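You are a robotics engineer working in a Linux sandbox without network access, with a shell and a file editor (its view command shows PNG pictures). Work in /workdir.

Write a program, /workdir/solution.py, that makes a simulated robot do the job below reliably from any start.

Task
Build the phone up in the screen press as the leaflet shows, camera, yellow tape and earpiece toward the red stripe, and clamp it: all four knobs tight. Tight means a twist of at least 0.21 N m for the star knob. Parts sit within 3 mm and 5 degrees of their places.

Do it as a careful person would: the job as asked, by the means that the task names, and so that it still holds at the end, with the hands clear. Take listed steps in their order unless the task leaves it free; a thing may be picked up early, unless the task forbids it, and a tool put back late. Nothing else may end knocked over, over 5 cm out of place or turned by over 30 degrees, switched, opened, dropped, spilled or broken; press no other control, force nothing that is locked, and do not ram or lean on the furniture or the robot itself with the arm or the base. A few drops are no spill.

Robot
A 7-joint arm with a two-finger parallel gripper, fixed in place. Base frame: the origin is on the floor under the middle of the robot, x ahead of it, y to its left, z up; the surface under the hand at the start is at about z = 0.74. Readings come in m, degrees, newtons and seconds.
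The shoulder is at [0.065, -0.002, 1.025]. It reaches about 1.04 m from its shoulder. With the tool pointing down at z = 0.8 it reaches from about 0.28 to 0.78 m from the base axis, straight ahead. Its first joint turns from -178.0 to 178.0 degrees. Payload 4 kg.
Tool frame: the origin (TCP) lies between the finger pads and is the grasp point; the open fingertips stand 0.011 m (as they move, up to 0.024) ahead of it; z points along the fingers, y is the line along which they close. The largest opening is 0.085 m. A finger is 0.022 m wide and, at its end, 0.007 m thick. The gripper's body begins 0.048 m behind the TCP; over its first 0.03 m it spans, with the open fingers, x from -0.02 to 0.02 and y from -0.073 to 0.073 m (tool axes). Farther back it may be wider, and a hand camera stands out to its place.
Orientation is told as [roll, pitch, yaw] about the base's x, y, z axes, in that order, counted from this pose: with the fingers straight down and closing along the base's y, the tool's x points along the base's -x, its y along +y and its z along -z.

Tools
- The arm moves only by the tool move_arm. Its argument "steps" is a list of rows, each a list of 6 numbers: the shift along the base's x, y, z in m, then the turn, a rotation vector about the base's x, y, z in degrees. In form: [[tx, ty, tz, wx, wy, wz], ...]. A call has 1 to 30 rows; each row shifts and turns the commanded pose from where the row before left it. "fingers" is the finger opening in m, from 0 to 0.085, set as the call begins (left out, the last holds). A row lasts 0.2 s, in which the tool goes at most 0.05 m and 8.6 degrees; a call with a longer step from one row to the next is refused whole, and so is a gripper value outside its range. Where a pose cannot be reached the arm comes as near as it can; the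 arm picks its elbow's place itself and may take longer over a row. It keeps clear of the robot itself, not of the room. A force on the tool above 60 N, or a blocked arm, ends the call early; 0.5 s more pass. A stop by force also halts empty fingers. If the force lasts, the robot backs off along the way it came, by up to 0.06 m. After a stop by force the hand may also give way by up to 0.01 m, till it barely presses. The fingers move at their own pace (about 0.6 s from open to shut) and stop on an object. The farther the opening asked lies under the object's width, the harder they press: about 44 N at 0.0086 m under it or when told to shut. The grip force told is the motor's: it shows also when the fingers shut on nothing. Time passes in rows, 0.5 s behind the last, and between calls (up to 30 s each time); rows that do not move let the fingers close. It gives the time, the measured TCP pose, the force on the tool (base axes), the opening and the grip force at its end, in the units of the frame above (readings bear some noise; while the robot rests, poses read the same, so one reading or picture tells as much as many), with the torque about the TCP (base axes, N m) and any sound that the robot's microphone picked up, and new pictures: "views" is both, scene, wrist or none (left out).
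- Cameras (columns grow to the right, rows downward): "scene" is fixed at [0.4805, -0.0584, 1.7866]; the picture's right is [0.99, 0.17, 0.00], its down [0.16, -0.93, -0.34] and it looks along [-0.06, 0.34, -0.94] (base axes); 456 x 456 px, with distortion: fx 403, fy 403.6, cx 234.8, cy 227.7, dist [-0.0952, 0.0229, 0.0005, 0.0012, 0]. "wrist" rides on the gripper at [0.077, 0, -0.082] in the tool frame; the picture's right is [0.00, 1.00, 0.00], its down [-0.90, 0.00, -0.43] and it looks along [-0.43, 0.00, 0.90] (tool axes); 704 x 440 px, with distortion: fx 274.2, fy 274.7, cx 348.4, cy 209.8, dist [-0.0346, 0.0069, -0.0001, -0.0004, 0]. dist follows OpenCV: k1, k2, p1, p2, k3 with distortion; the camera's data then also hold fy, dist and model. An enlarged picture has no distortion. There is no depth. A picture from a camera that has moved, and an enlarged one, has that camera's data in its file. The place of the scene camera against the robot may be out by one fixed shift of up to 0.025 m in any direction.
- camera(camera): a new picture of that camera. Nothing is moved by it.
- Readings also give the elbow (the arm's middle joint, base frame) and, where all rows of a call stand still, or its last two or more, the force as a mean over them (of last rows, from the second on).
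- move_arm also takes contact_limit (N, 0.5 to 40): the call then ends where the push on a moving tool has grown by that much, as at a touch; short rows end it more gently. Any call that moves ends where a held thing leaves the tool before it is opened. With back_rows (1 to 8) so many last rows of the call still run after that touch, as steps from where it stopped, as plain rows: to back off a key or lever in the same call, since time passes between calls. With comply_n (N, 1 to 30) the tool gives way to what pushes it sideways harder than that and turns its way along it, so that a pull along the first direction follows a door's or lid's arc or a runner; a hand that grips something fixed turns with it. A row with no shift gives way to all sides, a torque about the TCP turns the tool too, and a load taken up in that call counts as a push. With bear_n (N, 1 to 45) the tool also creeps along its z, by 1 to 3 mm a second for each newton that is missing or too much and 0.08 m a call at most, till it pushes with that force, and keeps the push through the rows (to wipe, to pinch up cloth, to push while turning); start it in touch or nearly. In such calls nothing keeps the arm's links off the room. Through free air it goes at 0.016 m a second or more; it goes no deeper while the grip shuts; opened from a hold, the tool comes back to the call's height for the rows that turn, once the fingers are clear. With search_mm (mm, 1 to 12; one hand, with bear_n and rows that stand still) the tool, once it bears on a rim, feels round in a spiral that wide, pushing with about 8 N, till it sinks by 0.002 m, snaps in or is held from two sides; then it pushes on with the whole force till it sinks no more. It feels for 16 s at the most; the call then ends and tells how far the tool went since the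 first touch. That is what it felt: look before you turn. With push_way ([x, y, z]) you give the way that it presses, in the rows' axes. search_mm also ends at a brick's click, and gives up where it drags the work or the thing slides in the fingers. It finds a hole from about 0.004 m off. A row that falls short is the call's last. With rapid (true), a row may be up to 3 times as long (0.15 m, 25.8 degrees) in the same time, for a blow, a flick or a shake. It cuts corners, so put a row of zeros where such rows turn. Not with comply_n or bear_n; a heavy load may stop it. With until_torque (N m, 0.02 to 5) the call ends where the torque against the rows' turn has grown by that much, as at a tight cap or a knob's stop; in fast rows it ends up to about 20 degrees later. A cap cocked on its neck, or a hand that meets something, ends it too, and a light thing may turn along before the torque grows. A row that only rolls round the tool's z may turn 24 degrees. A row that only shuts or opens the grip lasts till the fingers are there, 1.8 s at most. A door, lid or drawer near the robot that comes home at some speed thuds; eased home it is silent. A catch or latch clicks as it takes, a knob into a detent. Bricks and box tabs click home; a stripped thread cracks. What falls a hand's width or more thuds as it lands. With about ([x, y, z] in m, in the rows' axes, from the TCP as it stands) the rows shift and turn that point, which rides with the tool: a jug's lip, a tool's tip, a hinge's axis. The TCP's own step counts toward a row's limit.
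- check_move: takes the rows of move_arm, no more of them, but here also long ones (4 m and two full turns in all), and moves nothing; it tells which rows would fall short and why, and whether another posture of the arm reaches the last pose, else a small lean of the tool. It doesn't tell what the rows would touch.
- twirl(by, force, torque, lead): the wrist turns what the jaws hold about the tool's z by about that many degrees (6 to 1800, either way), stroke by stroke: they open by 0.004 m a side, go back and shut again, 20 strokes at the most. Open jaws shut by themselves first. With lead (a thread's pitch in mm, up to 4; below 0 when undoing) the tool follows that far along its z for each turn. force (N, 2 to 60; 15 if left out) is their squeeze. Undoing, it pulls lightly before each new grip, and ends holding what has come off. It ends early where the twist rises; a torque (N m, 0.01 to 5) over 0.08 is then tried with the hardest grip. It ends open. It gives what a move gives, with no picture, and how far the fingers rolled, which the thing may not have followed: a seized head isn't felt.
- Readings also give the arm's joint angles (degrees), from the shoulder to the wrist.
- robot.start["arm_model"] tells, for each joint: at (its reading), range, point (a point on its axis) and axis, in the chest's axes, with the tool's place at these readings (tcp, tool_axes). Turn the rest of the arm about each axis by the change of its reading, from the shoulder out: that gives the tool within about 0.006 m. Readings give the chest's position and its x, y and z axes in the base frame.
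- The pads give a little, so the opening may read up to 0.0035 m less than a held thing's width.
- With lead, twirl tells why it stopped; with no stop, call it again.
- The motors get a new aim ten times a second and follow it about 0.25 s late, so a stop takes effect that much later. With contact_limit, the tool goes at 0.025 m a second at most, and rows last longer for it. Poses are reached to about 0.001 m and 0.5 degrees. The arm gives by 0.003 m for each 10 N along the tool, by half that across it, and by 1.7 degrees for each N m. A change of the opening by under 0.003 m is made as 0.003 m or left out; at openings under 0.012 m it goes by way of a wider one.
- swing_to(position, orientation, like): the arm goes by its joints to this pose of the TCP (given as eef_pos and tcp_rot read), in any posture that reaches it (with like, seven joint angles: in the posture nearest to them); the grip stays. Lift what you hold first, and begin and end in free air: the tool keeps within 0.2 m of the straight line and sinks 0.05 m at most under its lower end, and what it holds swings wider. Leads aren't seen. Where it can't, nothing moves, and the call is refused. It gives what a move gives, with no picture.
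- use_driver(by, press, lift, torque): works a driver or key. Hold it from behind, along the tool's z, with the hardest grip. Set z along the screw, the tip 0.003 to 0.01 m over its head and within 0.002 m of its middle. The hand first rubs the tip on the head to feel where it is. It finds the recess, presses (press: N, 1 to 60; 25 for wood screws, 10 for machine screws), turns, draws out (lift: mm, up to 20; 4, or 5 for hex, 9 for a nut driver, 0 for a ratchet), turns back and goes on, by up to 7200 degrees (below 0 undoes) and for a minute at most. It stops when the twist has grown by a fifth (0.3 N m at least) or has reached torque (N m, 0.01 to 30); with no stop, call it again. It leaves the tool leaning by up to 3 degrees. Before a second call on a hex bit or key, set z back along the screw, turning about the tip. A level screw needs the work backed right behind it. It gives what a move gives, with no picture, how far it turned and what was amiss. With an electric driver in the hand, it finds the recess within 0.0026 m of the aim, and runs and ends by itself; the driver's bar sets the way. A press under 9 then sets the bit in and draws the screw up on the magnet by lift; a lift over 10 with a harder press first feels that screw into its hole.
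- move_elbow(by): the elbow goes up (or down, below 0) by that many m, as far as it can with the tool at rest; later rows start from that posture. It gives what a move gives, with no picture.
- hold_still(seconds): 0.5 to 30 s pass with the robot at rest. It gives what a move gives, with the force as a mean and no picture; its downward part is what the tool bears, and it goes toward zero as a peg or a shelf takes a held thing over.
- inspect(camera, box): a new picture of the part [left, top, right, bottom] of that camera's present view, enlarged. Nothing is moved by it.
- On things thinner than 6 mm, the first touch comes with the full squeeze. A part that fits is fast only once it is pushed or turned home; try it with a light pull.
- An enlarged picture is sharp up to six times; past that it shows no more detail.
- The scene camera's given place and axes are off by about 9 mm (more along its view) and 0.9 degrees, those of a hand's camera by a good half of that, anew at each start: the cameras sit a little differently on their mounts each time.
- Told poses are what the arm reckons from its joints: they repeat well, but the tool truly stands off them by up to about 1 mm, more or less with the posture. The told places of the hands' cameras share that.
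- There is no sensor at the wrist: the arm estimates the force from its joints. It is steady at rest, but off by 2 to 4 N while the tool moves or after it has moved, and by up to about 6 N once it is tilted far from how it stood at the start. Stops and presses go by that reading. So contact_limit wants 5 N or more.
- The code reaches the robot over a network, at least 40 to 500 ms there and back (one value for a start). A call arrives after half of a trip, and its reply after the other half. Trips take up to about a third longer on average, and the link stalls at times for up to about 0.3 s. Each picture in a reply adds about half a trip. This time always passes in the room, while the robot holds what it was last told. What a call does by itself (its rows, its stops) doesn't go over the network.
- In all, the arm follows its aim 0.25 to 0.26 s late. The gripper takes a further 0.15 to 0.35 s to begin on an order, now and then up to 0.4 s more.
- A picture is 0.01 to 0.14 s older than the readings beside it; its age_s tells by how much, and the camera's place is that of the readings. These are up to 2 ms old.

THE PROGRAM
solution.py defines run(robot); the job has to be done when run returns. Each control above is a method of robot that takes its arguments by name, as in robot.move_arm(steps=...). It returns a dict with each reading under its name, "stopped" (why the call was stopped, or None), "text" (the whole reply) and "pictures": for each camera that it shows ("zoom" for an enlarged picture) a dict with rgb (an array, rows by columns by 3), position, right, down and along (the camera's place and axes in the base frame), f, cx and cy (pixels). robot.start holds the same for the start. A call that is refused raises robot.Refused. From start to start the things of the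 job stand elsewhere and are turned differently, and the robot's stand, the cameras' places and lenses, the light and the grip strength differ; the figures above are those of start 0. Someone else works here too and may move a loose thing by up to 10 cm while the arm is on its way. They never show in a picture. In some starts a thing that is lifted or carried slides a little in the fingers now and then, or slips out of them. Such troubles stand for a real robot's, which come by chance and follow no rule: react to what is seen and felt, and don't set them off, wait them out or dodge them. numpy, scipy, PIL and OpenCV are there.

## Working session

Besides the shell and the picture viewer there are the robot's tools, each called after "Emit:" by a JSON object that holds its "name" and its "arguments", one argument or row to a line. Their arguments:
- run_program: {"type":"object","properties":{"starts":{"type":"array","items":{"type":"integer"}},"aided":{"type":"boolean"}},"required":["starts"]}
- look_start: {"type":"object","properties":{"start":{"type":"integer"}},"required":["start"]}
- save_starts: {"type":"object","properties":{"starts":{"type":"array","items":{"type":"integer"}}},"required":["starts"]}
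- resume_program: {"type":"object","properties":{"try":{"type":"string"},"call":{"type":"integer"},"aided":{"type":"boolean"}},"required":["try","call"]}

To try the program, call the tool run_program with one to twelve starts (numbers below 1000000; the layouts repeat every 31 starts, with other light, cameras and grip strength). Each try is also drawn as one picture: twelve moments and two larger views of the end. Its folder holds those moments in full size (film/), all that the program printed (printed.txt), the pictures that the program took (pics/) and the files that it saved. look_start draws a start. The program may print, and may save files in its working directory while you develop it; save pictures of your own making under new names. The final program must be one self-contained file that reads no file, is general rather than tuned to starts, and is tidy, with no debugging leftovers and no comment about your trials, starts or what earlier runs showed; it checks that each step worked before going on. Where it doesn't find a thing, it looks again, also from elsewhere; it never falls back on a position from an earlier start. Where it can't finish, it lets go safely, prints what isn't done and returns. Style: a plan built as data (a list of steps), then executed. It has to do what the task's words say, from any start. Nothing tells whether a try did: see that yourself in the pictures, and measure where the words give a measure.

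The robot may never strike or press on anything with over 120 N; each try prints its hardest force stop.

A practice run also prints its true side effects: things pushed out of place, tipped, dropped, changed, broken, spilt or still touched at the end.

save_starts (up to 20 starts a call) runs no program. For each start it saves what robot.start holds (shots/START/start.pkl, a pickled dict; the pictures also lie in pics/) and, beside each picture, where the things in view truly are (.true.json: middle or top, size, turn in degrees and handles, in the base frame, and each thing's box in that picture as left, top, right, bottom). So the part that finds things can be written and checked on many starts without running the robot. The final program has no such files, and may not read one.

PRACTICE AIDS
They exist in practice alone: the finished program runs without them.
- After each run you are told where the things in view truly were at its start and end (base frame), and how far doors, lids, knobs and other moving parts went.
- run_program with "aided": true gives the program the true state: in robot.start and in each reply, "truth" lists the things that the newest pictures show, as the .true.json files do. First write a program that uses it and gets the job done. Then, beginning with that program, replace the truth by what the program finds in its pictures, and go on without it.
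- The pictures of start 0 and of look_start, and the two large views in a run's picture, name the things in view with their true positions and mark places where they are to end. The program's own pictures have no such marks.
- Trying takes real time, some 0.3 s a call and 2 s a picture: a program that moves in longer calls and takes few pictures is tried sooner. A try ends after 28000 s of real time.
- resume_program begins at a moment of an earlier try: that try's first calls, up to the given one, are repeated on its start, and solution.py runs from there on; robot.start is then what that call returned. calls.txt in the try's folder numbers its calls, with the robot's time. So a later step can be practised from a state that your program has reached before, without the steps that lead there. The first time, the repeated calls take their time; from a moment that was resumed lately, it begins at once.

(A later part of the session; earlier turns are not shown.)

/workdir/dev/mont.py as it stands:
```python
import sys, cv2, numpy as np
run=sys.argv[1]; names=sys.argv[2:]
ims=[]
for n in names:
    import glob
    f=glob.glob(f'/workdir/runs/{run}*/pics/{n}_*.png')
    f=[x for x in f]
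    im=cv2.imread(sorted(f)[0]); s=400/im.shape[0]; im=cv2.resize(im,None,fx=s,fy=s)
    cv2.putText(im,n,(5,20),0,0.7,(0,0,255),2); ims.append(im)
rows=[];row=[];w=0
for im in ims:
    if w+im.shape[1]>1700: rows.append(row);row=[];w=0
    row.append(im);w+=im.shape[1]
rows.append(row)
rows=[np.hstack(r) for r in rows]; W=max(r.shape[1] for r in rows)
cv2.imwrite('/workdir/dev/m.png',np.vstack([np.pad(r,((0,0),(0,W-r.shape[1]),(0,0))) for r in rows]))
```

```bash
cd /workdir; ls dev dev/sweeps; grep -l sweeps dev/*.py; cat dev/viz.py | head -60; sed -n 1,110p src/20_vision.py
```

```text
dev:
_old.py
_sol.py
_state.py
b1.py
b2.py
base.py
build.sh
bundle.py
c1.py
c2.py
c3.py
c4.py
c5.py
c6.py
dg.sh
e1.py
e2.py
e3.py
e4.py
e40.py
e41.py
e5.py
e50.py
e51.py
e52.py
e53.py
e54.py
e6.py
e60.py
e61.py
e7.py
ed.py
grip1.py
grip2.py
h1.py
h2.py
k10.py
k11.py
k12.py
k13.py
k7.py
k8.py
k9.py
knobs.pkl
last.sh
leaf1.png
leaf2.png
leaf3.png
m.png
m1.png
m2.png
meas1.py
meas2.py
meas3.py
meas4.py
meas5.py
meas6.py
mem.py
mkreplay.py
mkres.py
mont.py
mount0.pkl
o1.py
o10.py
o11.py
o12.py
o13.py
o2.py
o20.py
o21.py
o22.py
o23.py
o24.py
o25.py
o26.py
o27.py
o28.py
o29.py
o3.py
o30.py
o4.py
o5.py
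o6.py
o7.py
o8.py
o9.py
off.py
p1.py
p2.py
r1.py
r2.py
r3.py
r4.py
r5.py
r6.py
r7.py
r8.py
rd.py
rec.py
replay.py
scenes_a.png
scenes_b.png
scenes_c.png
seed.py
sv.py
sv0.py
sweeps
t1.py
t10.py
t11.py
t12.py
t2.py
t3.py
t4.py
t5.py
t6.py
t7.py
t8.py
t9.py
v1.py
v2.py
v3.py
viz.py
wr_a.png

dev/sweeps:
0.pkl
1.pkl
10.pkl
103.pkl
11.pkl
12.pkl
13.pkl
14.pkl
15.pkl
16.pkl
17.pkl
18.pkl
19.pkl
2.pkl
3.pkl
32.pkl
33.pkl
36.pkl
37.pkl
38.pkl
39.pkl
4.pkl
40.pkl
41.pkl
43.pkl
5.pkl
6.pkl
7.pkl
70.pkl
8.pkl
9.pkl
99.pkl
dev/_old.py
dev/_sol.py
dev/e40.py
dev/sv.py
dev/sv0.py
import cv2,numpy as np,pickle,glob,os,sys
sys.path.insert(0,'/workdir/dev')
from mont import mont
def load(upto='99'):
    src=''.join(open(f).read() for f in sorted(glob.glob('/workdir/src/*.py')) if os.path.basename(f)[:2]<=upto)
    open('/workdir/dev/_sol.py','w').write(src)
    import importlib,_sol; importlib.reload(_sol); return _sol
def overlay(S,view,items,others=(),gamma=0.7,reach=None):
    im=np.ascontiguousarray((255*(view.rgb/255.)**gamma).astype('u1'))
    for shape,T in items:
        p,px,n,t=S.edges_in_view(shape,T,view,others)
        for a,b in zip(px,n):
            cv2.circle(im,tuple(np.int32(a*16)),14,(0,255,0),-1,cv2.LINE_AA,4)
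        if reach:
            m=S.match(shape,T,view,reach*1e-3,others); e=m.errors(T)*m.scale
            for a,b,k,w in zip(px,n,e,m.weights):
                if w<0.15: cv2.circle(im,tuple(np.int32(a*16)),24,(255,0,255),-1,cv2.LINE_AA,4)
                else: cv2.line(im,tuple(np.int32(a*16)),tuple(np.int32((a-b*k)*16)),(255,0,0),1,cv2.LINE_AA,4)
    return im
def rectify(S,view,T,x0,x1,y0,y1,z,res=8,grid=10):
    xs=np.arange(x0,x1,1/res); ys=np.arange(y1,y0,-1/res); A,B=np.meshgrid(xs,ys)
    im=view.sample(view.rgb,view.project(S.apply(T,np.stack([A,B,0*A+z],-1)*1e-3)))
    im=np.ascontiguousarray((255*(im/255.)**0.7).astype('u1'))
    if grid:
        for g in range(int(np.ceil(x0/grid))*grid,int(x1),grid):
            u=int(round((g-x0)*res)); im[::4,u]=(255,255,0); cv2.putText(im,str(g),(u+1,10),0,.35,(255,0,0))
        for g in range(int(np.ceil(y0/grid))*grid,int(y1),grid):
            u=min(int(round((y1-g)*res)),len(ys)-1); im[u,::4]=(255,255,0); cv2.putText(im,str(g),(0,u-1),0,.35,(255,0,0))
    return im
def views_of(S,L,mount=None):
    for l in L:
        if l['pic']['rgb'] is None: l['pic']['rgb']=cv2.imdecode(l['png'],1)
    out=[]
    for l in L:
        v=S.View(l['pic'],l['mount'] if mount is None else mount,S.white_balance(l['start_rgb']) if WB[0] else np.ones(3,'f4')); v.hand=[(h,l['T']) for h in S.hand_solids(l['opening'])]; out.append(v)
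    return out
WB=[True]
def bench_of(S,d):
    b=S.Bench(np.array([.06,0,1.025])); b.level,b.outline=d['level'],d['outline']
    b.fixtures={getattr(S,k):v for k,v in d['fixtures'].items()}
    b.loose=[S.Thing(getattr(S,k),T,m) for k,T,m in d['loose']]; b.built=[S.Thing(getattr(S,k),T,m) for k,T,m in d['built']]
    return b
def run_of(f):
    L,E=pickle.load(open(f+'/log.pkl','rb')),pickle.load(open(f+'/extra.pkl','rb'))
    for l in L: l['start_rgb']=E['start']['pictures']['wrist']['rgb']
    return L,E
COL=np.array([(0,140,120),(200,150,90),(0,0,255),(255,255,0),(255,0,0),(128,128,128),(127,127,127),(-128,-128,-128),(120,-100,120)],float)
def paint(S,ch): return np.ascontiguousarray(np.clip(np.dstack([ch.shares[p] for p in S.PAINTS])@COL,0,255).astype('u1')[::-1])
# ---------------------------------------------------------------- pictures

def _ratio(a, b):
    return (a - b) / (a + b + 16)


CHANNELS = {
    'light': lambda r, g, b: np.log(r + g + b + 40) / 3,
    'dark': lambda r, g, b: -np.log(r + g + b + 40) / 3,
    'blue': lambda r, g, b: _ratio(b, 0.75 * g + 0.25 * r),
    'yellow': lambda r, g, b: _ratio(np.minimum(g, 1.2 * r), b),
    'red': lambda r, g, b: _ratio(r, g),
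    'warm': lambda r, g, b: _ratio(r, b),
    'grey': lambda r, g, b: -np.hypot(r - 1.06 * g, b - 0.96 * g) / (r + g + 16),
}


TABLE_HUE, WOOD_HUE, PAD_HUE = (-0.33, -0.09), (0.26, -0.36), (0.8, -0.5)


def white_balance(rgb):
    """Gains for red, green and blue that give the table in a picture its usual hue, log(r / g) and log(b / g)."""
    r, g, b = cv2.split(cv2.GaussianBlur(np.float32(rgb), (0, 0), 1.5) + 6)
    ticks = np.arange(-0.4, 0.41, 0.02)
    counts = np.histogram2d(np.log(r / g).ravel() - TABLE_HUE[0], np.log(b / g).ravel() - TABLE_HUE[1],
                            [np.r_[ticks - 0.01, 0.41]] * 2)[0]
    likely = cv2.GaussianBlur(counts, (0, 0), 1.5) * np.exp(-np.add.outer(ticks ** 2, ticks ** 2) / 0.05)
    red, blue = ticks[np.array(np.unravel_index(likely.argmax(), likely.shape))]
    gains = np.exp([-red, 0, -blue])
    return np.float32(gains / gains.min())


class View:
    """A picture with its camera. `mount` corrects the told camera pose, in the camera's axes."""

    def __init__(self, picture, mount=np.eye(4), gains=np.ones(3, np.float32)):
        self.rgb, self.gains = picture['rgb'], gains
        self.size = np.array(self.rgb.shape[1::-1])
        axes = np.column_stack([picture['right'], picture['down'], picture['along']])
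        self.told = pose(Rotation.from_matrix(axes).as_matrix(), picture['position'])
        self.T = self.told @ mount
        self.f = np.array([picture['f'], picture.get('fy', picture['f'])])
        self.c = np.array([picture['cx'], picture['cy']])
        self.dist = np.array(picture.get('dist', np.zeros(5)), float)
        self.hand, self._cache = [], {}

    @property
    def eye(self):
        return self.T[:3, 3]

    def project(self, points):
        d = (np.asarray(points, float) - self.eye) @ self.T[:3, :3]
        depth = np.maximum(d[..., 2], 1e-4)
        x, y = d[..., 0] / depth, d[..., 1] / depth
        if self.dist.any():
            k1, k2, p1, p2, k3 = self.dist
            r2 = np.minimum(x * x + y * y, 3.0)
            gain = 1 + r2 * (k1 + r2 * (k2 + r2 * k3))
            x, y = (x * gain + 2 * p1 * x * y + p2 * (r2 + 2 * x * x),
                    y * gain + 2 * p2 * x * y + p1 * (r2 + 2 * y * y))
        return np.stack([x, y], -1) * self.f + self.c

    def rays(self, pixels):
        pixels = (np.asarray(pixels, float).reshape(-1, 1, 2) - self.c) / self.f
        xy = cv2.undistortPoints(pixels, np.eye(3), self.dist)[:, 0]
        return unit(np.c_[xy, np.ones(len(xy))] @ self.T[:3, :3].T)

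    def on_level(self, pixels, z):
        rays = self.rays(pixels)
        return self.eye + rays * (z - self.eye[2]) / np.minimum(rays[:, 2:], -1e-3)

    def scale(self, point):
        """Pixels per metre at a point."""
        return self.f[0] / max((point - self.eye) @ self.T[:3, 2], 0.01)

    def shows(self, pixels, border=0):
        return ((pixels >= border) & (pixels <= self.size - 1 - border)).all(-1)

    def smooth(self, blur):
        if ('rgb', blur) not in self._cache:
            self._cache['rgb', blur] = cv2.GaussianBlur(np.minimum(self.rgb * self.gains, 255), (0, 0), blur)
        return self._cache['rgb', blur]

    def channel(self, tint, blur=0.8):
        if (tint, blur) not in self._cache:
            rgb = self.smooth(blur)
            if tint == 'any':
                colour = [CHANNELS[c](*cv2.split(rgb)) for c in ('light', 'red', 'warm')]
                self._cache[tint, blur] = np.dstack(colour)
            else:
                self._cache[tint, blur] = CHANNELS[tint](*cv2.split(rgb))
        return self._cache[tint, blur]

    def sample(self, image, pixels):
        pixels = pixels.astype(np.float32)
        return cv2.remap(image, pixels[..., 0], pixels[..., 1], cv2.INTER_LINEAR,
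                         borderMode=cv2.BORDER_REPLICATE)

    def cover(self, placed, grow=0):
        """The mask of the pixels that placed solids, [(solid, pose), ...], cover."""
        mask = np.zeros(self.rgb.shape[:2], np.uint8)
        for solid, T in placed:
            pixels = np.clip(self.project(apply(T, solid.points)), -5000, 5000)
            cv2.fillConvexPoly(mask, cv2.convexHull(np.int32(np.round(pixels * 8))), 1, shift=3)
        if grow:
            mask = cv2.dilate(mask, np.ones((2 * grow + 1,) * 2, np.uint8))
        return mask > 0


def placed(shape, T):
```

```bash
cd /workdir; cat src/50_arm.py src/00_head.py
```

```text
# ---------------------------------------------------------------- the arm

class Chain:
    """The arm's kinematics, from the model that the robot gives."""

    def __init__(self, start):
        model = start['arm_model']
        chest = pose(Rotation.from_matrix(np.transpose(start['chest axes'])).as_matrix(), start['chest position'])
        self.at, self.range = np.array(model['at']), np.array(model['range'])
        self.points = apply(chest, model['point'])
        self.axes = unit(np.array(model['axis']) @ chest[:3, :3].T)
        self.tool = chest @ pose(Rotation.from_matrix(np.transpose(model['tool_axes'])).as_matrix(), model['tcp'])
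        self.shoulder = np.r_[self.points[0, :2], self.points[1, 2]]
        joints = [self.points[1], self.points[3], self.points[5], self.tool[:3, 3]]
        self.upper, self.fore, self.hand = np.linalg.norm(np.diff(joints, axis=0), axis=1)

    def forward(self, joints):
        T = np.eye(4)
        for point, axis, change in zip(self.points, self.axes, joints - self.at):
            R = turn(axis, change)
            T = T @ pose(R, point - R @ point)
        return T @ self.tool

    @staticmethod
    def way(a, b, step):
        """The joint angles between two postures."""
        return np.linspace(a, b, int(np.abs(b - a).max() / step) + 3)[1:-1]

    def posture(self, T, spare=0):
        """Joint angles for a tool pose with the elbow up, or None. `spare` keeps farther from the arm's limits."""
        wrist = T[:3, 3] - self.hand * T[:3, 2] - self.shoulder
        span, out = np.linalg.norm(wrist), np.hypot(*wrist[:2])
        if span > self.upper + self.fore - (3 + 4 * spare) * MM or out < 0.165 + 5 * MM * spare:
            return None
        elbow = np.arccos((span ** 2 - self.upper ** 2 - self.fore ** 2) / (2 * self.upper * self.fore))
        lift = np.arctan2(out, wrist[2]) - np.arctan2(self.fore * np.sin(elbow), self.upper + self.fore * np.cos(elbow))
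        base, lift, elbow = heading(wrist), np.degrees(lift), np.degrees(elbow)
        R = (turn(Z, base) @ turn(Y, lift + elbow)).T @ T[:3, :3] @ turn(Z, 180)
        bend = angle(R[:, 2], Z)
        joints = np.array([base, lift, 0, elbow, -heading(R[:, 2]), bend, -heading([-R[2, 0], R[2, 1]])])
        margin = np.array([3, 3, 3, 3, 38, 2, 5]) + 2.5 * spare
        inside = (joints > self.range[:, 0] + margin) & (joints < self.range[:, 1] - margin)
        return joints if inside.all() and bend > 12 + 2 * spare else None


def tool_pose(reading):
    return pose(Rotation.from_euler('xyz', reading['tcp_rot'], degrees=True).as_matrix() @ DOWN, reading['eef_pos'])


def rows_between(A, B, step=0.04, spin=8.0):
    d = difference(B, A)
    row = np.r_[d[:3], np.degrees(d[3:])]
    n = int(max(1, np.ceil(np.linalg.norm(row[:3]) / step), np.ceil(np.linalg.norm(row[3:]) / spin)))
    return [(row / n).tolist()] * n


REST = [0.0] * 6


class Arm:
    """Moves and pictures. `T` is the tool's measured pose and `aim` the commanded one."""

    def __init__(self, robot):
        self.robot, self.chain = robot, Chain(robot.start)
        self.offset, self.mount, self.pairs = np.zeros(6), np.eye(4), []
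        self.note(robot.start)
        self.aim = self.T
        self.lens = View(robot.start['pictures']['wrist'])
        self.camera, self.gains = inv(self.T) @ self.lens.told, white_balance(self.lens.rgb)

    def note(self, reading, still=False):
        self.reading, self.still = reading, still
        self.T = nudged(tool_pose(reading), self.offset)
        self.joints = np.array(reading['joint angles'])
        self.opening = reading['opening']
        if 'left the tool' in str(reading.get('stopped')):
            self.aim = self.T
            raise Slip('the part slipped out of the fingers')
        return reading

    def rows(self, rows, **options):
        """Run rows; tells whether they ran to their end."""
        for first in range(0, len(rows), 30):
            some = rows[first:first + 30]
            self.note(self.robot.move_arm(steps=some, **options))
            for row in some:
                self.aim = nudged(self.aim, np.r_[row[:3], np.radians(row[3:])])
            shift, spin = apart(self.aim, self.T)
            if self.reading['stopped'] or 'bear_n' in options or shift > 8 * MM or spin > 3:
                self.aim = self.T
                return False
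        return True

    def line(self, T, step=0.04, **options):
        return self.rows(rows_between(self.aim, T, step) + [REST], **options)

    def shift(self, by, step=0.04, **options):
        return self.line(shifted(self.aim, by), step, **options)

    def fingers(self, opening):
        self.rows([REST] * 2, fingers=float(np.clip(opening, 0, 0.085)))
        for _ in range(4):
            before = self.opening
            self.rows([REST])
            if abs(self.opening - before) < 0.15 * MM:
                break

    def swing(self, T, joints):
        """Go to a pose by the joints, or else by rows along the same way; tells whether it got there."""
        asked = nudged(T, -self.offset)
        orientation = Rotation.from_matrix(asked[:3, :3] @ DOWN).as_euler('xyz', degrees=True)
        try:
            self.note(self.robot.swing_to(position=asked[:3, 3].tolist(), orientation=orientation.tolist(),
                                          like=joints.tolist()))
        except self.robot.Refused:
            way = [self.aim] + [self.chain.forward(q) for q in self.chain.way(self.joints, joints, 6)] + [T]
            return self.rows(sum(map(rows_between, way, way[1:]), []) + [REST])
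        arrived = not self.reading['stopped'] and apart(T, self.T)[0] < 8 * MM
        self.aim = T if arrived else self.T
        return arrived

    def misses(self, T):
        """How far, as seen from above, the fingertips stand off their place at a tool pose."""
        tips = np.array([[-0.02, 0, 0.02], [0.02, 0, 0.02]])
        return max(map(gap, apply(T, tips), apply(self.T, tips)))

    def settle(self, T, within):
        """Come close to a pose. The joints stick, so each try comes in anew by the same short run."""
        sideways = unit(np.cross(Z, T[:3, 3] - self.chain.shoulder))
        aim = T
        for count in range(10):
            away = nudged(aim, np.r_[3 * MM * (sideways + Z), -T[:3, 2] * np.radians(1.2)])
            if not self.rows(rows_between(self.aim, away) + [REST] + rows_between(away, aim) + [REST] * 4):
                return
            self.still, off = True, difference(T, self.T)
            if self.misses(T) < within * (1 + count / 10) and abs(off[2]) < 0.7 * MM:
                return
            aim = nudged(aim, 0.7 * off * [1, 1, 1, 0, 0, 1])

    def view(self, picture):
        """A picture from the hand. Its camera's place also tells where the tool stands."""
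        view = View(picture, self.mount, self.gains)
        self.pairs.append((tool_pose(self.reading), view.told))
        self.T = view.told @ inv(self.camera)
        view.hand = [(solid, self.T) for solid in hand_solids(self.opening)]
        return view

    def reconcile(self):
        """Find the fixed offset between the tool's readings and the places told for its camera."""
        def errors(d):
            gaps = [difference(nudged(T, d[:6]) @ nudged(self.camera, d[6:]), told) for T, told in self.pairs]
            return np.r_[np.ravel(np.array(gaps) * [1, 1, 1, 0.17, 0.17, 0.17]) / (0.15 * MM),
                         d[:3] / (np.array([1, 1, 0.1]) * MM), d[3:6] / np.radians(0.1)]

        d = least_squares(errors, np.zeros(12), x_scale=MM).x
        self.aim, self.T = (nudged(T, d[:6] - self.offset) for T in (self.aim, self.T))
        self.offset, self.camera = d[:6], nudged(self.camera, d[6:])

    def rest(self):
        """Wait till the arm has crept to its aim."""
        if not self.still:
            self.note(self.robot.hold_still(seconds=0.6), True)

    def picture(self):
        self.rest()
        return self.view(self.robot.camera(camera='wrist')['pictures']['wrist'])

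    def zoom(self, points, border=0.006):
        """An enlarged picture from the hand that shows the points."""
        self.rest()
        self.lens.T = self.T @ self.camera @ self.mount
        pixels = self.lens.project(points)
        extra = border * self.lens.scale(np.mean(points, 0))
        low, high = pixels.min(0) - extra, pixels.max(0) + extra
        size = self.lens.size
        half = size / 2 * np.clip(((high - low) / size).max(), 1 / 6, 0.99)
        middle = np.clip((low + high) / 2, half, size - half)
        box = np.round(np.r_[middle - half, middle + half]).astype(int).tolist()
        return self.view(self.robot.inspect(camera='wrist', box=box)['pictures']['zoom'])

    def looking(self, target, distance, R):
        """The tool pose, turned as R, that has the target at this distance in the picture's middle."""
        camera = self.camera @ self.mount
        return pose(R, target - R @ (distance * camera[:3, 2] + camera[:3, 3]))


"""Build the phone up in the screen press and clamp it.

The job is a list of steps (PLAN). Every step finds its part with the hand camera, fits a
model of it to the pictures, grips it, measures how it sits in the fingers, sets it in and
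looks at the result. A part that cannot be set in as it lies is first set down another way
round, or drawn into the open; one that is lost is looked for again.

Lengths are in metres and angles in degrees; shapes are given in mm. A pose is a 4 x 4 matrix.
"""
from collections import Counter
from dataclasses import dataclass, field, replace
from functools import lru_cache, reduce
from itertools import product

import cv2
import numpy as np
from scipy.optimize import least_squares
from scipy.spatial import ConvexHull
from scipy.spatial.transform import Rotation

MM = 0.001
X, Y, Z = np.eye(3)
TABLE_LEVEL, REACH = 0.74, 0.98


class Trouble(Exception):
    """A step did not work out."""


class Slip(Trouble):
    """The part has left the fingers."""


class Blocked(Trouble):
    """The arm cannot get to a place."""


class Hopeless(Trouble):
    """Trying again would not help."""
```

```bash
cd /workdir; mv dev/mont.py dev/mp.py; find . -name 'mont*' | head; grep -h "mont(" dev/*.py | cut -c1-200 | tail -8; cat dev/e40.py; cat dev/t10.py | head -20; cat dev/t11.py | head; cat dev/t12.py | head -20
```

```text
mont(ims[:6],'dev/m.png',3)
mont(ims,'dev/m.png',3)
mont(ims,'dev/m.png',3)
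mont(ims,'dev/m.png',3)
mont(ims,'dev/m.png',2)
mont(ims,'dev/m.png',cols)
mont(ims,'dev/m.png',cols)
mont([cv2.resize(i,None,fx=.7,fy=.7,interpolation=cv2.INTER_AREA) for i in ims],'dev/m.png',4)
from ed import *
# trust
sub('20_vision.py','''    worst: float = 0.0

''','''    worst: float = 0.0

    @property
    def trust(self):
        return min(self.score, 1.6 * self.worst)

''')
sub('00_head.py','''class Lost(Trouble):
    """A part is not found anywhere."""
''','''class Blocked(Trouble):
    """The arm cannot get to a place."""


class Hopeless(Trouble):
    """Trying again would not help."""
''')
sub('65_move.py',"raise Trouble('no clear way for the arm')","raise Blocked('no clear way for the arm')")
sub('65_move.py',"raise Trouble('no place to look from')","raise Blocked('no place to look from')")
# plan
between('58_plan.py','    def nearest(self, goal, T):','@dataclass(eq=False)\nclass Clamping','''    def nearest(self, goal, T):
        """A seat, turned as near to pose T as leaves the part the same."""
        way = (inv(goal) @ T)[:3, 0]
        yaws = [heading(way)] if self.yaws is ANY_YAW else self.yaws
        return goal @ flat(0, 0, 0, max(yaws, key=lambda yaw: turn(Z, yaw)[:, 0] @ way))

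    def holds(self, goal, T):
        """Whether a part at pose T sits in a seat."""
        off = (apply(T, self.shape.points) - apply(self.nearest(goal, T), self.shape.points)) / MM
        return np.hypot(*off.T[:2]).max() < 3 and off[:, 2].max() < 2.2 + 0.6 * self.thread


''')
# bench
sub('60_bench.py','''    The part with the least `doubt` is taken first.
''','''    The part with the least `doubt` is taken first. `tries` counts the attempts since it was last lifted.
''')
sub('60_bench.py','    fallen: bool = False\n','    tries: int = 0\n')
sub('60_bench.py','''    def vacant(self, step):
        """The seats of a step that have no part yet."""
        return [T for T in (self.press @ place for place in step.seats)
''','''    def guide(self, step):
        return next((thing for thing in self.built if thing.shape is step.guide), Thing(PRESS, self.press))

    def vacant(self, step):
        """The seats of a step that have no part yet."""
        return [T for T in (self.guide(step).T @ place for place in step.seats)
''')
sub('60_bench.py','''    def find_flat(self, shape, chart, free):''','''    def find_flat(self, shape, chart, free, but=None):''')
sub('60_bench.py','''            if thing.shape in FLAT_PARTS:
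                free = free & ~chart.inside(''','''            if thing.shape in FLAT_PARTS and thing is not but:
                free = free & ~chart.inside(''')
# finder
between('70_find.py','    def find(self, shape):','    def identify(','''    def find(self, shape):
        """A loose part of this shape, measured."""
        bench, sweeps = self.bench, [0.52, 0.64, 0.42]
        while True:
            things = [thing for thing in bench.loose if thing.shape is shape]
            if things:
                thing = min(things, key=lambda each: each.doubt + 0.3 * each.tries + gap(each.middle, self.arm.T[:3, 3]) / 4)
                if self.examine(thing):
                    return thing
            elif sweeps:
                views = self.sweep(sweeps.pop(0))
                bench.find_parts(views)
                if shape in SMALL_PARTS:
                    bench.find_strays(shape, views)
            else:
                raise Hopeless('the part is nowhere in sight')

    def examine(self, thing):
        """Measure a part, or else strike it off the list; tells whether it is there."""
        try:
            if self.examine_small(thing) if thing.shape in SMALL_PARTS else self.examine_flat(thing):
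                return True
        except Blocked as trouble:
            print(f'looking for a part: {trouble}')
        if thing in self.bench.loose:
            self.bench.loose.remove(thing)
            self.bench.duds.append((thing.shape, thing.middle))
        return False

    def examine_small(self, thing):
        """Measure a small part and its close neighbours; tells whether it is there."""
        bench, views = self.bench, {thing: []}
        for count in range(1, 5):
            self.look_at(thing.middle, (0.17, 0.21), views[thing])
            if count == 1:
                bench.refresh([self.arm.picture()], thing.middle)
                if thing not in bench.loose:
                    return False
                views.update({other: [] for other in bench.loose if other.rough and gap(other.middle, thing.middle) < 0.05})
            for each in views:
                views[each].append(self.close_up(each))
            if count > 1 and self.identify(thing, views[thing], 0.06 if count < 4 else 0):
                for other in list(views)[1:]:
                    self.identify(other, views[other], 0.03)
                return True
        return False

''')
between('70_find.py','    def examine_flat(self, thing):','    def laid(','''    def examine_flat(self, thing):
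        """Look for a flat part where its colours show and where it was last; tells whether it is there."""
        bench, places = self.bench, [(thing.T, 0.04)]
        self.look_at(thing.middle, (0.22, 0.26))
        found = bench.find_flat(thing.shape, *bench.chart([self.arm.picture()], thing.middle, 0.19), thing)
        if found:
            places.insert(thing.measured, (found.T, 0.02))
        for number, (place, border) in enumerate(places):
            thing.T, views = place, []
            for count in range(1, 5):
                if number or count > 1:
                    self.look_at(thing.middle, (0.19, 0.23), views)
                views.append(self.close_up(thing, border))
                T = self.place_flat(thing, views, 0.7 if count < 3 else 0.55) if count > 1 else None
                if T is not None:
                    thing.T, thing.measured = self.laid(thing.shape, T, views, bench.bodies(thing)), True
                    return True
        return False

    def place_flat(self, thing, views, needed):
        """A flat part's pose in its pictures, or None. It lies level as a rule, but may have fallen askew."""
        bench, shape, others = self.bench, thing.shape, self.bench.bodies(thing)
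        twins = [other.middle for other in bench.built + bench.loose if other.shape is shape and other is not thing]

        def guess(height, yaw):
            return flat(*thing.T[:2, 3], bench.level + height * MM, heading(thing.T[:3, 0]) + yaw)

        def worth(result):
            return result.trust * all(np.linalg.norm(apply(result.T, shape.middle) - twin) > 8 * MM for twin in twins)

        starts = [guess(height, yaw) for height in (REST_HEIGHT, WOOD_HEIGHT, 0) for yaw in (0, 180)]
        fits = [locate(shape, T, views, 8, belief(T, (6, 6, 3), (3, 3, 6)), others, (-3, 0, 3))
                for T in starts + [thing.T] * thing.measured]
        if max(map(worth, fits)) < 0.72:
            levels = [bench.ground(thing.middle + way) - bench.level for way in circle(0, 0, 40, 0, 8)]
            heights = np.arange(min(levels) / MM, max(levels) / MM + 25, 8)
            fits += hunt(shape, [guess(height, yaw) for height in heights for yaw in range(-24, 25, 3)], views, 30, others)
        best = max(fits, key=worth)
        return best.T if worth(best) > needed else None

''')
# chooser
sub('75_choose.py','WIDE_PLAY, NARROW_PLAY = 12 * MM, 6 * MM','WIDE_PLAY, NARROW_PLAY, CLOSE_PLAY = 12 * MM, 6 * MM, 4 * MM')
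sub('75_choose.py','''def headroom(''','''def shallow(shape, grip, width):
    """Whether a grip catches so little of a flat part that the fingertips have to bear on what is beside it."""
    return shape in FLAT_PARTS and shape.points[:, 2].max() - apply(grip, fingertip(width) * Z)[2] < 4.5 * MM


def headroom(''')
sub('75_choose.py','''            for cost, play in ((0, WIDE_PLAY), (0.5, NARROW_PLAY)):
''','''            for cost, play in enumerate([CLOSE_PLAY] if shallow(self.thing.shape, grip, width) else [WIDE_PLAY, NARROW_PLAY]):
''')
sub('75_choose.py','options.append((cost + failed + crowded, play))','options.append((cost / 2 + failed + crowded, play))')
# handler
sub('80_work.py','''            raise Trouble('the part is not where it was')
''','''            thing.measured = False
            raise Trouble('the part is not where it was')
''')
sub('80_work.py','''        arm.fingers(move.width - SQUEEZE)
''','''        if shallow(shape, move.grip, move.width):
            arm.shift(-3.5 * MM * Z, 0.5 * MM, contact_limit=5)
        arm.fingers(move.width - SQUEEZE)
''')
sub('80_work.py','''        arm.shift(0.018 * Z, 0.01)
''','''        arm.shift(0.018 * Z, 0.01)
        thing.tries = 0
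''')
sub('80_work.py','''thing.T, thing.doubt, thing.fallen = flat(*place[:2], bench.ground(place), heading(thing.T[:3, 0])), -1.0, True''',
 '''thing.T, thing.measured, thing.doubt = flat(*place[:2], bench.ground(place), heading(thing.T[:3, 0])), False, -1.0''')
sub('80_work.py','''        arm, bench, held = self.arm, self.bench, self.held
        guide = next((thing for thing in bench.built if thing.shape is step.guide), Thing(PRESS, bench.press))
''','''        arm, bench, held, guide = self.arm, self.bench, self.held, self.bench.guide(step)
''')
sub('80_work.py','''        return best_of(locate(shape, T, views, 2.5, prior, self.bench.bodies(thing), SPINS[KNOB] if shape is KNOB else (0,))
                       for T in starts)
''','''        others, yaws = self.bench.bodies(thing), SPINS[KNOB] if shape is KNOB else (0,)
        return max((locate(shape, T, views, 2.5, prior, others, yaws) for T in starts), key=lambda result: result.trust)
''')
between('80_work.py','''                aimed = step.nearest(goal, result.T)
''','''    def free_hand(''','''                if result.trust > 0.5 and step.holds(goal, result.T):
                    thing.T = shifted(step.nearest(goal, result.T), (result.T - goal)[:3, 3] * [1, 1, shape is KNOB])
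                    return True
                if result.trust > 0.5 and count > 2:
                    thing.T = result.T
                    return False

    def check(self, thing, step, goal):
        """See to it that a part sits in its seat, and list it as built in."""
        bench, thing.T = self.bench, goal
        bench.built.append(thing)
        seated = self.inspect(thing, step, goal)
        for _ in range(4):
            if seated is False and step.thread and gap(thing.T[:3, 3], goal[:3, 3]) < 3 * MM:
                self.turn_knob(thing, 720, FREE_TWIST)
                seated = self.inspect(thing, step, goal)
        if seated:
            return bench.set_downs.clear()
        bench.built.remove(thing)
        if seated is None:
            self.look_after(thing)
        else:
            bench.loose.append(thing)
        raise Trouble('the part does not sit in its seat')

    def coax(self, thing, step, goal):
        """Draw a flat part that rides on a rim into its seat."""
        if not step.holds(goal, thing.T):
            d = difference(goal, thing.T)
            self.drag(thing, (d[:3] + unit(d[:3] * [1, 1, 0]) * 1.5 * MM) * [1, 1, 0], np.degrees(d[5]))
        self.bench.loose.remove(thing)
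        self.check(thing, step, goal)

    def carry(self, thing, step, move):
        """Make a move, and see where the part ends."""
        self.bench.failed_grips.append(thing.T @ move.grip)
        try:
            self.pick(thing, move)
            if move.final:
                self.bring(move)
                self.set_in(step, move.goal)
            else:
                self.bench.set_downs.append((move.grip[:3, 1], move.goal[2, :3]))
                self.set_down(move.goal)
        except Slip:
            if self.held:
                self.let_go(0.05 * Z)
            if not move.final or gap(thing.T[:3, 3], move.goal[:3, 3]) > 0.015:
                self.look_after(thing)
                raise
        self.bench.failed_grips.pop()
        if move.final:
            self.check(thing, step, move.goal)

    def advance(self, step):
        """Take one part of a step to its seat, or to where it can be gripped better."""
        thing = self.find(step.shape)
        thing.tries += 1
        if thing.tries > 12:
            raise Hopeless('the part cannot be got hold of')
        goal = step.nearest(self.bench.vacant(step)[0], thing.T)
        slides = thing.shape is not PAD and thing.tries < 6 and np.less(apart(thing.T, goal), (0.045, 20)).all()
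        if thing.shape in PHONE_PARTS and (slides or step.holds(goal, thing.T)):
            return self.coax(thing, step, goal)
        move = Chooser(self.arm.chain, self.bench, thing, step).choose()
        return self.carry(thing, step, move) if move else self.dislodge(thing)

''')
sub('80_work.py','except Lost:','except Hopeless:')

def run(robot):
    w=resumed(robot); t0=_time.time()
    try:
        step=PLAN[1]; th=w.find(STOP); print('move',Chooser(w.arm.chain,w.bench,th,step).choose() is not None,'way',w.bench.way_out(th)*1e3)
        w.dislodge(th); w.do(step); print('DONE')
    except Exception:
        import traceback; print('CRASH',traceback.format_exc())
    finally:
        save(bench=dump_bench(w.bench),mount=w.arm.mount,offset=w.arm.offset,camera=w.arm.camera); print('\n'*3000)

def run(robot):
    w=resumed(robot,0.0368); arm=w.arm; b=w.bench
    def tipz(): return (arm.T[2,3]-fingertip(arm.opening)-b.level)*1e3
    def rep(s): arm.rest(); print('  ',s,'tip %.2f op %.1f'%(tipz(),arm.opening*1e3),'F',arm.force,'grip',arm.reading['gripper_force'])
    def again():
        th.fallen=True; th.T=flat(*th.T[:2,3],b.level,heading(th.T[:3,0]))
        if th not in b.loose: b.loose.append(th)
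        w.examine_flat(th)
    def pinch(name,axis,width,play,tips,middle=0,lean=0):

# stress: the harness drops bars on the way
RNG=np.random.default_rng(SEED); DROPS=[0]
_bring=Worker.bring
def bring(self,move):
    r=RNG; sh=self.held.shape; arm=self.arm
    if sh is BAR and DROPS[0]<NDROP and r.random()<0.8:
        DROPS[0]+=1; u=r.uniform(0.15,1.0)
        G=move.gate@inv(self.held.T); home=apply(self.bench.fixtures[RACK],[-0.082,0.05,0.06]); way=unit((G[:3,3]-home)*[1,1,0])
        T=pose(G[:3,:3],home+(G[:3,3]-home)*u); T=nudged(T,np.r_[r.normal(0,0.008,2),0,0,0,np.radians(r.normal(0,20)*(1-u*.7))])
        T=nudged(T,np.r_[0,0,0,T[:3,1]*np.radians(r.normal(0,6))+T[:3,0]*np.radians(r.normal(0,4))])
        pts=self.hull(); obs=self.bench.firm()+self.bench.movable()
        while min(clearance(apply(shifted(T,way*k),pts),obs) for k in (-.03,-.015,0,.015,.03))<0.012: T=shifted(T,0.004*Z)
        if arm.chain.posture(T) is None: return _bring(self,move)
        self.travel(shifted(T,-0.03*way))
        print('STRESS drop #%d'%CALLS[0],'u %.2f'%u,show(inv(self.bench.press)@T@self.held.T))
        arm.rows([np.r_[way*0.02,0,0,0].tolist()]*3,fingers=self.held.width+0.006); arm.rows([REST],fingers=0.011)
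        raise Slip('stress')
    return _bring(self,move)
Worker.bring=bring
```

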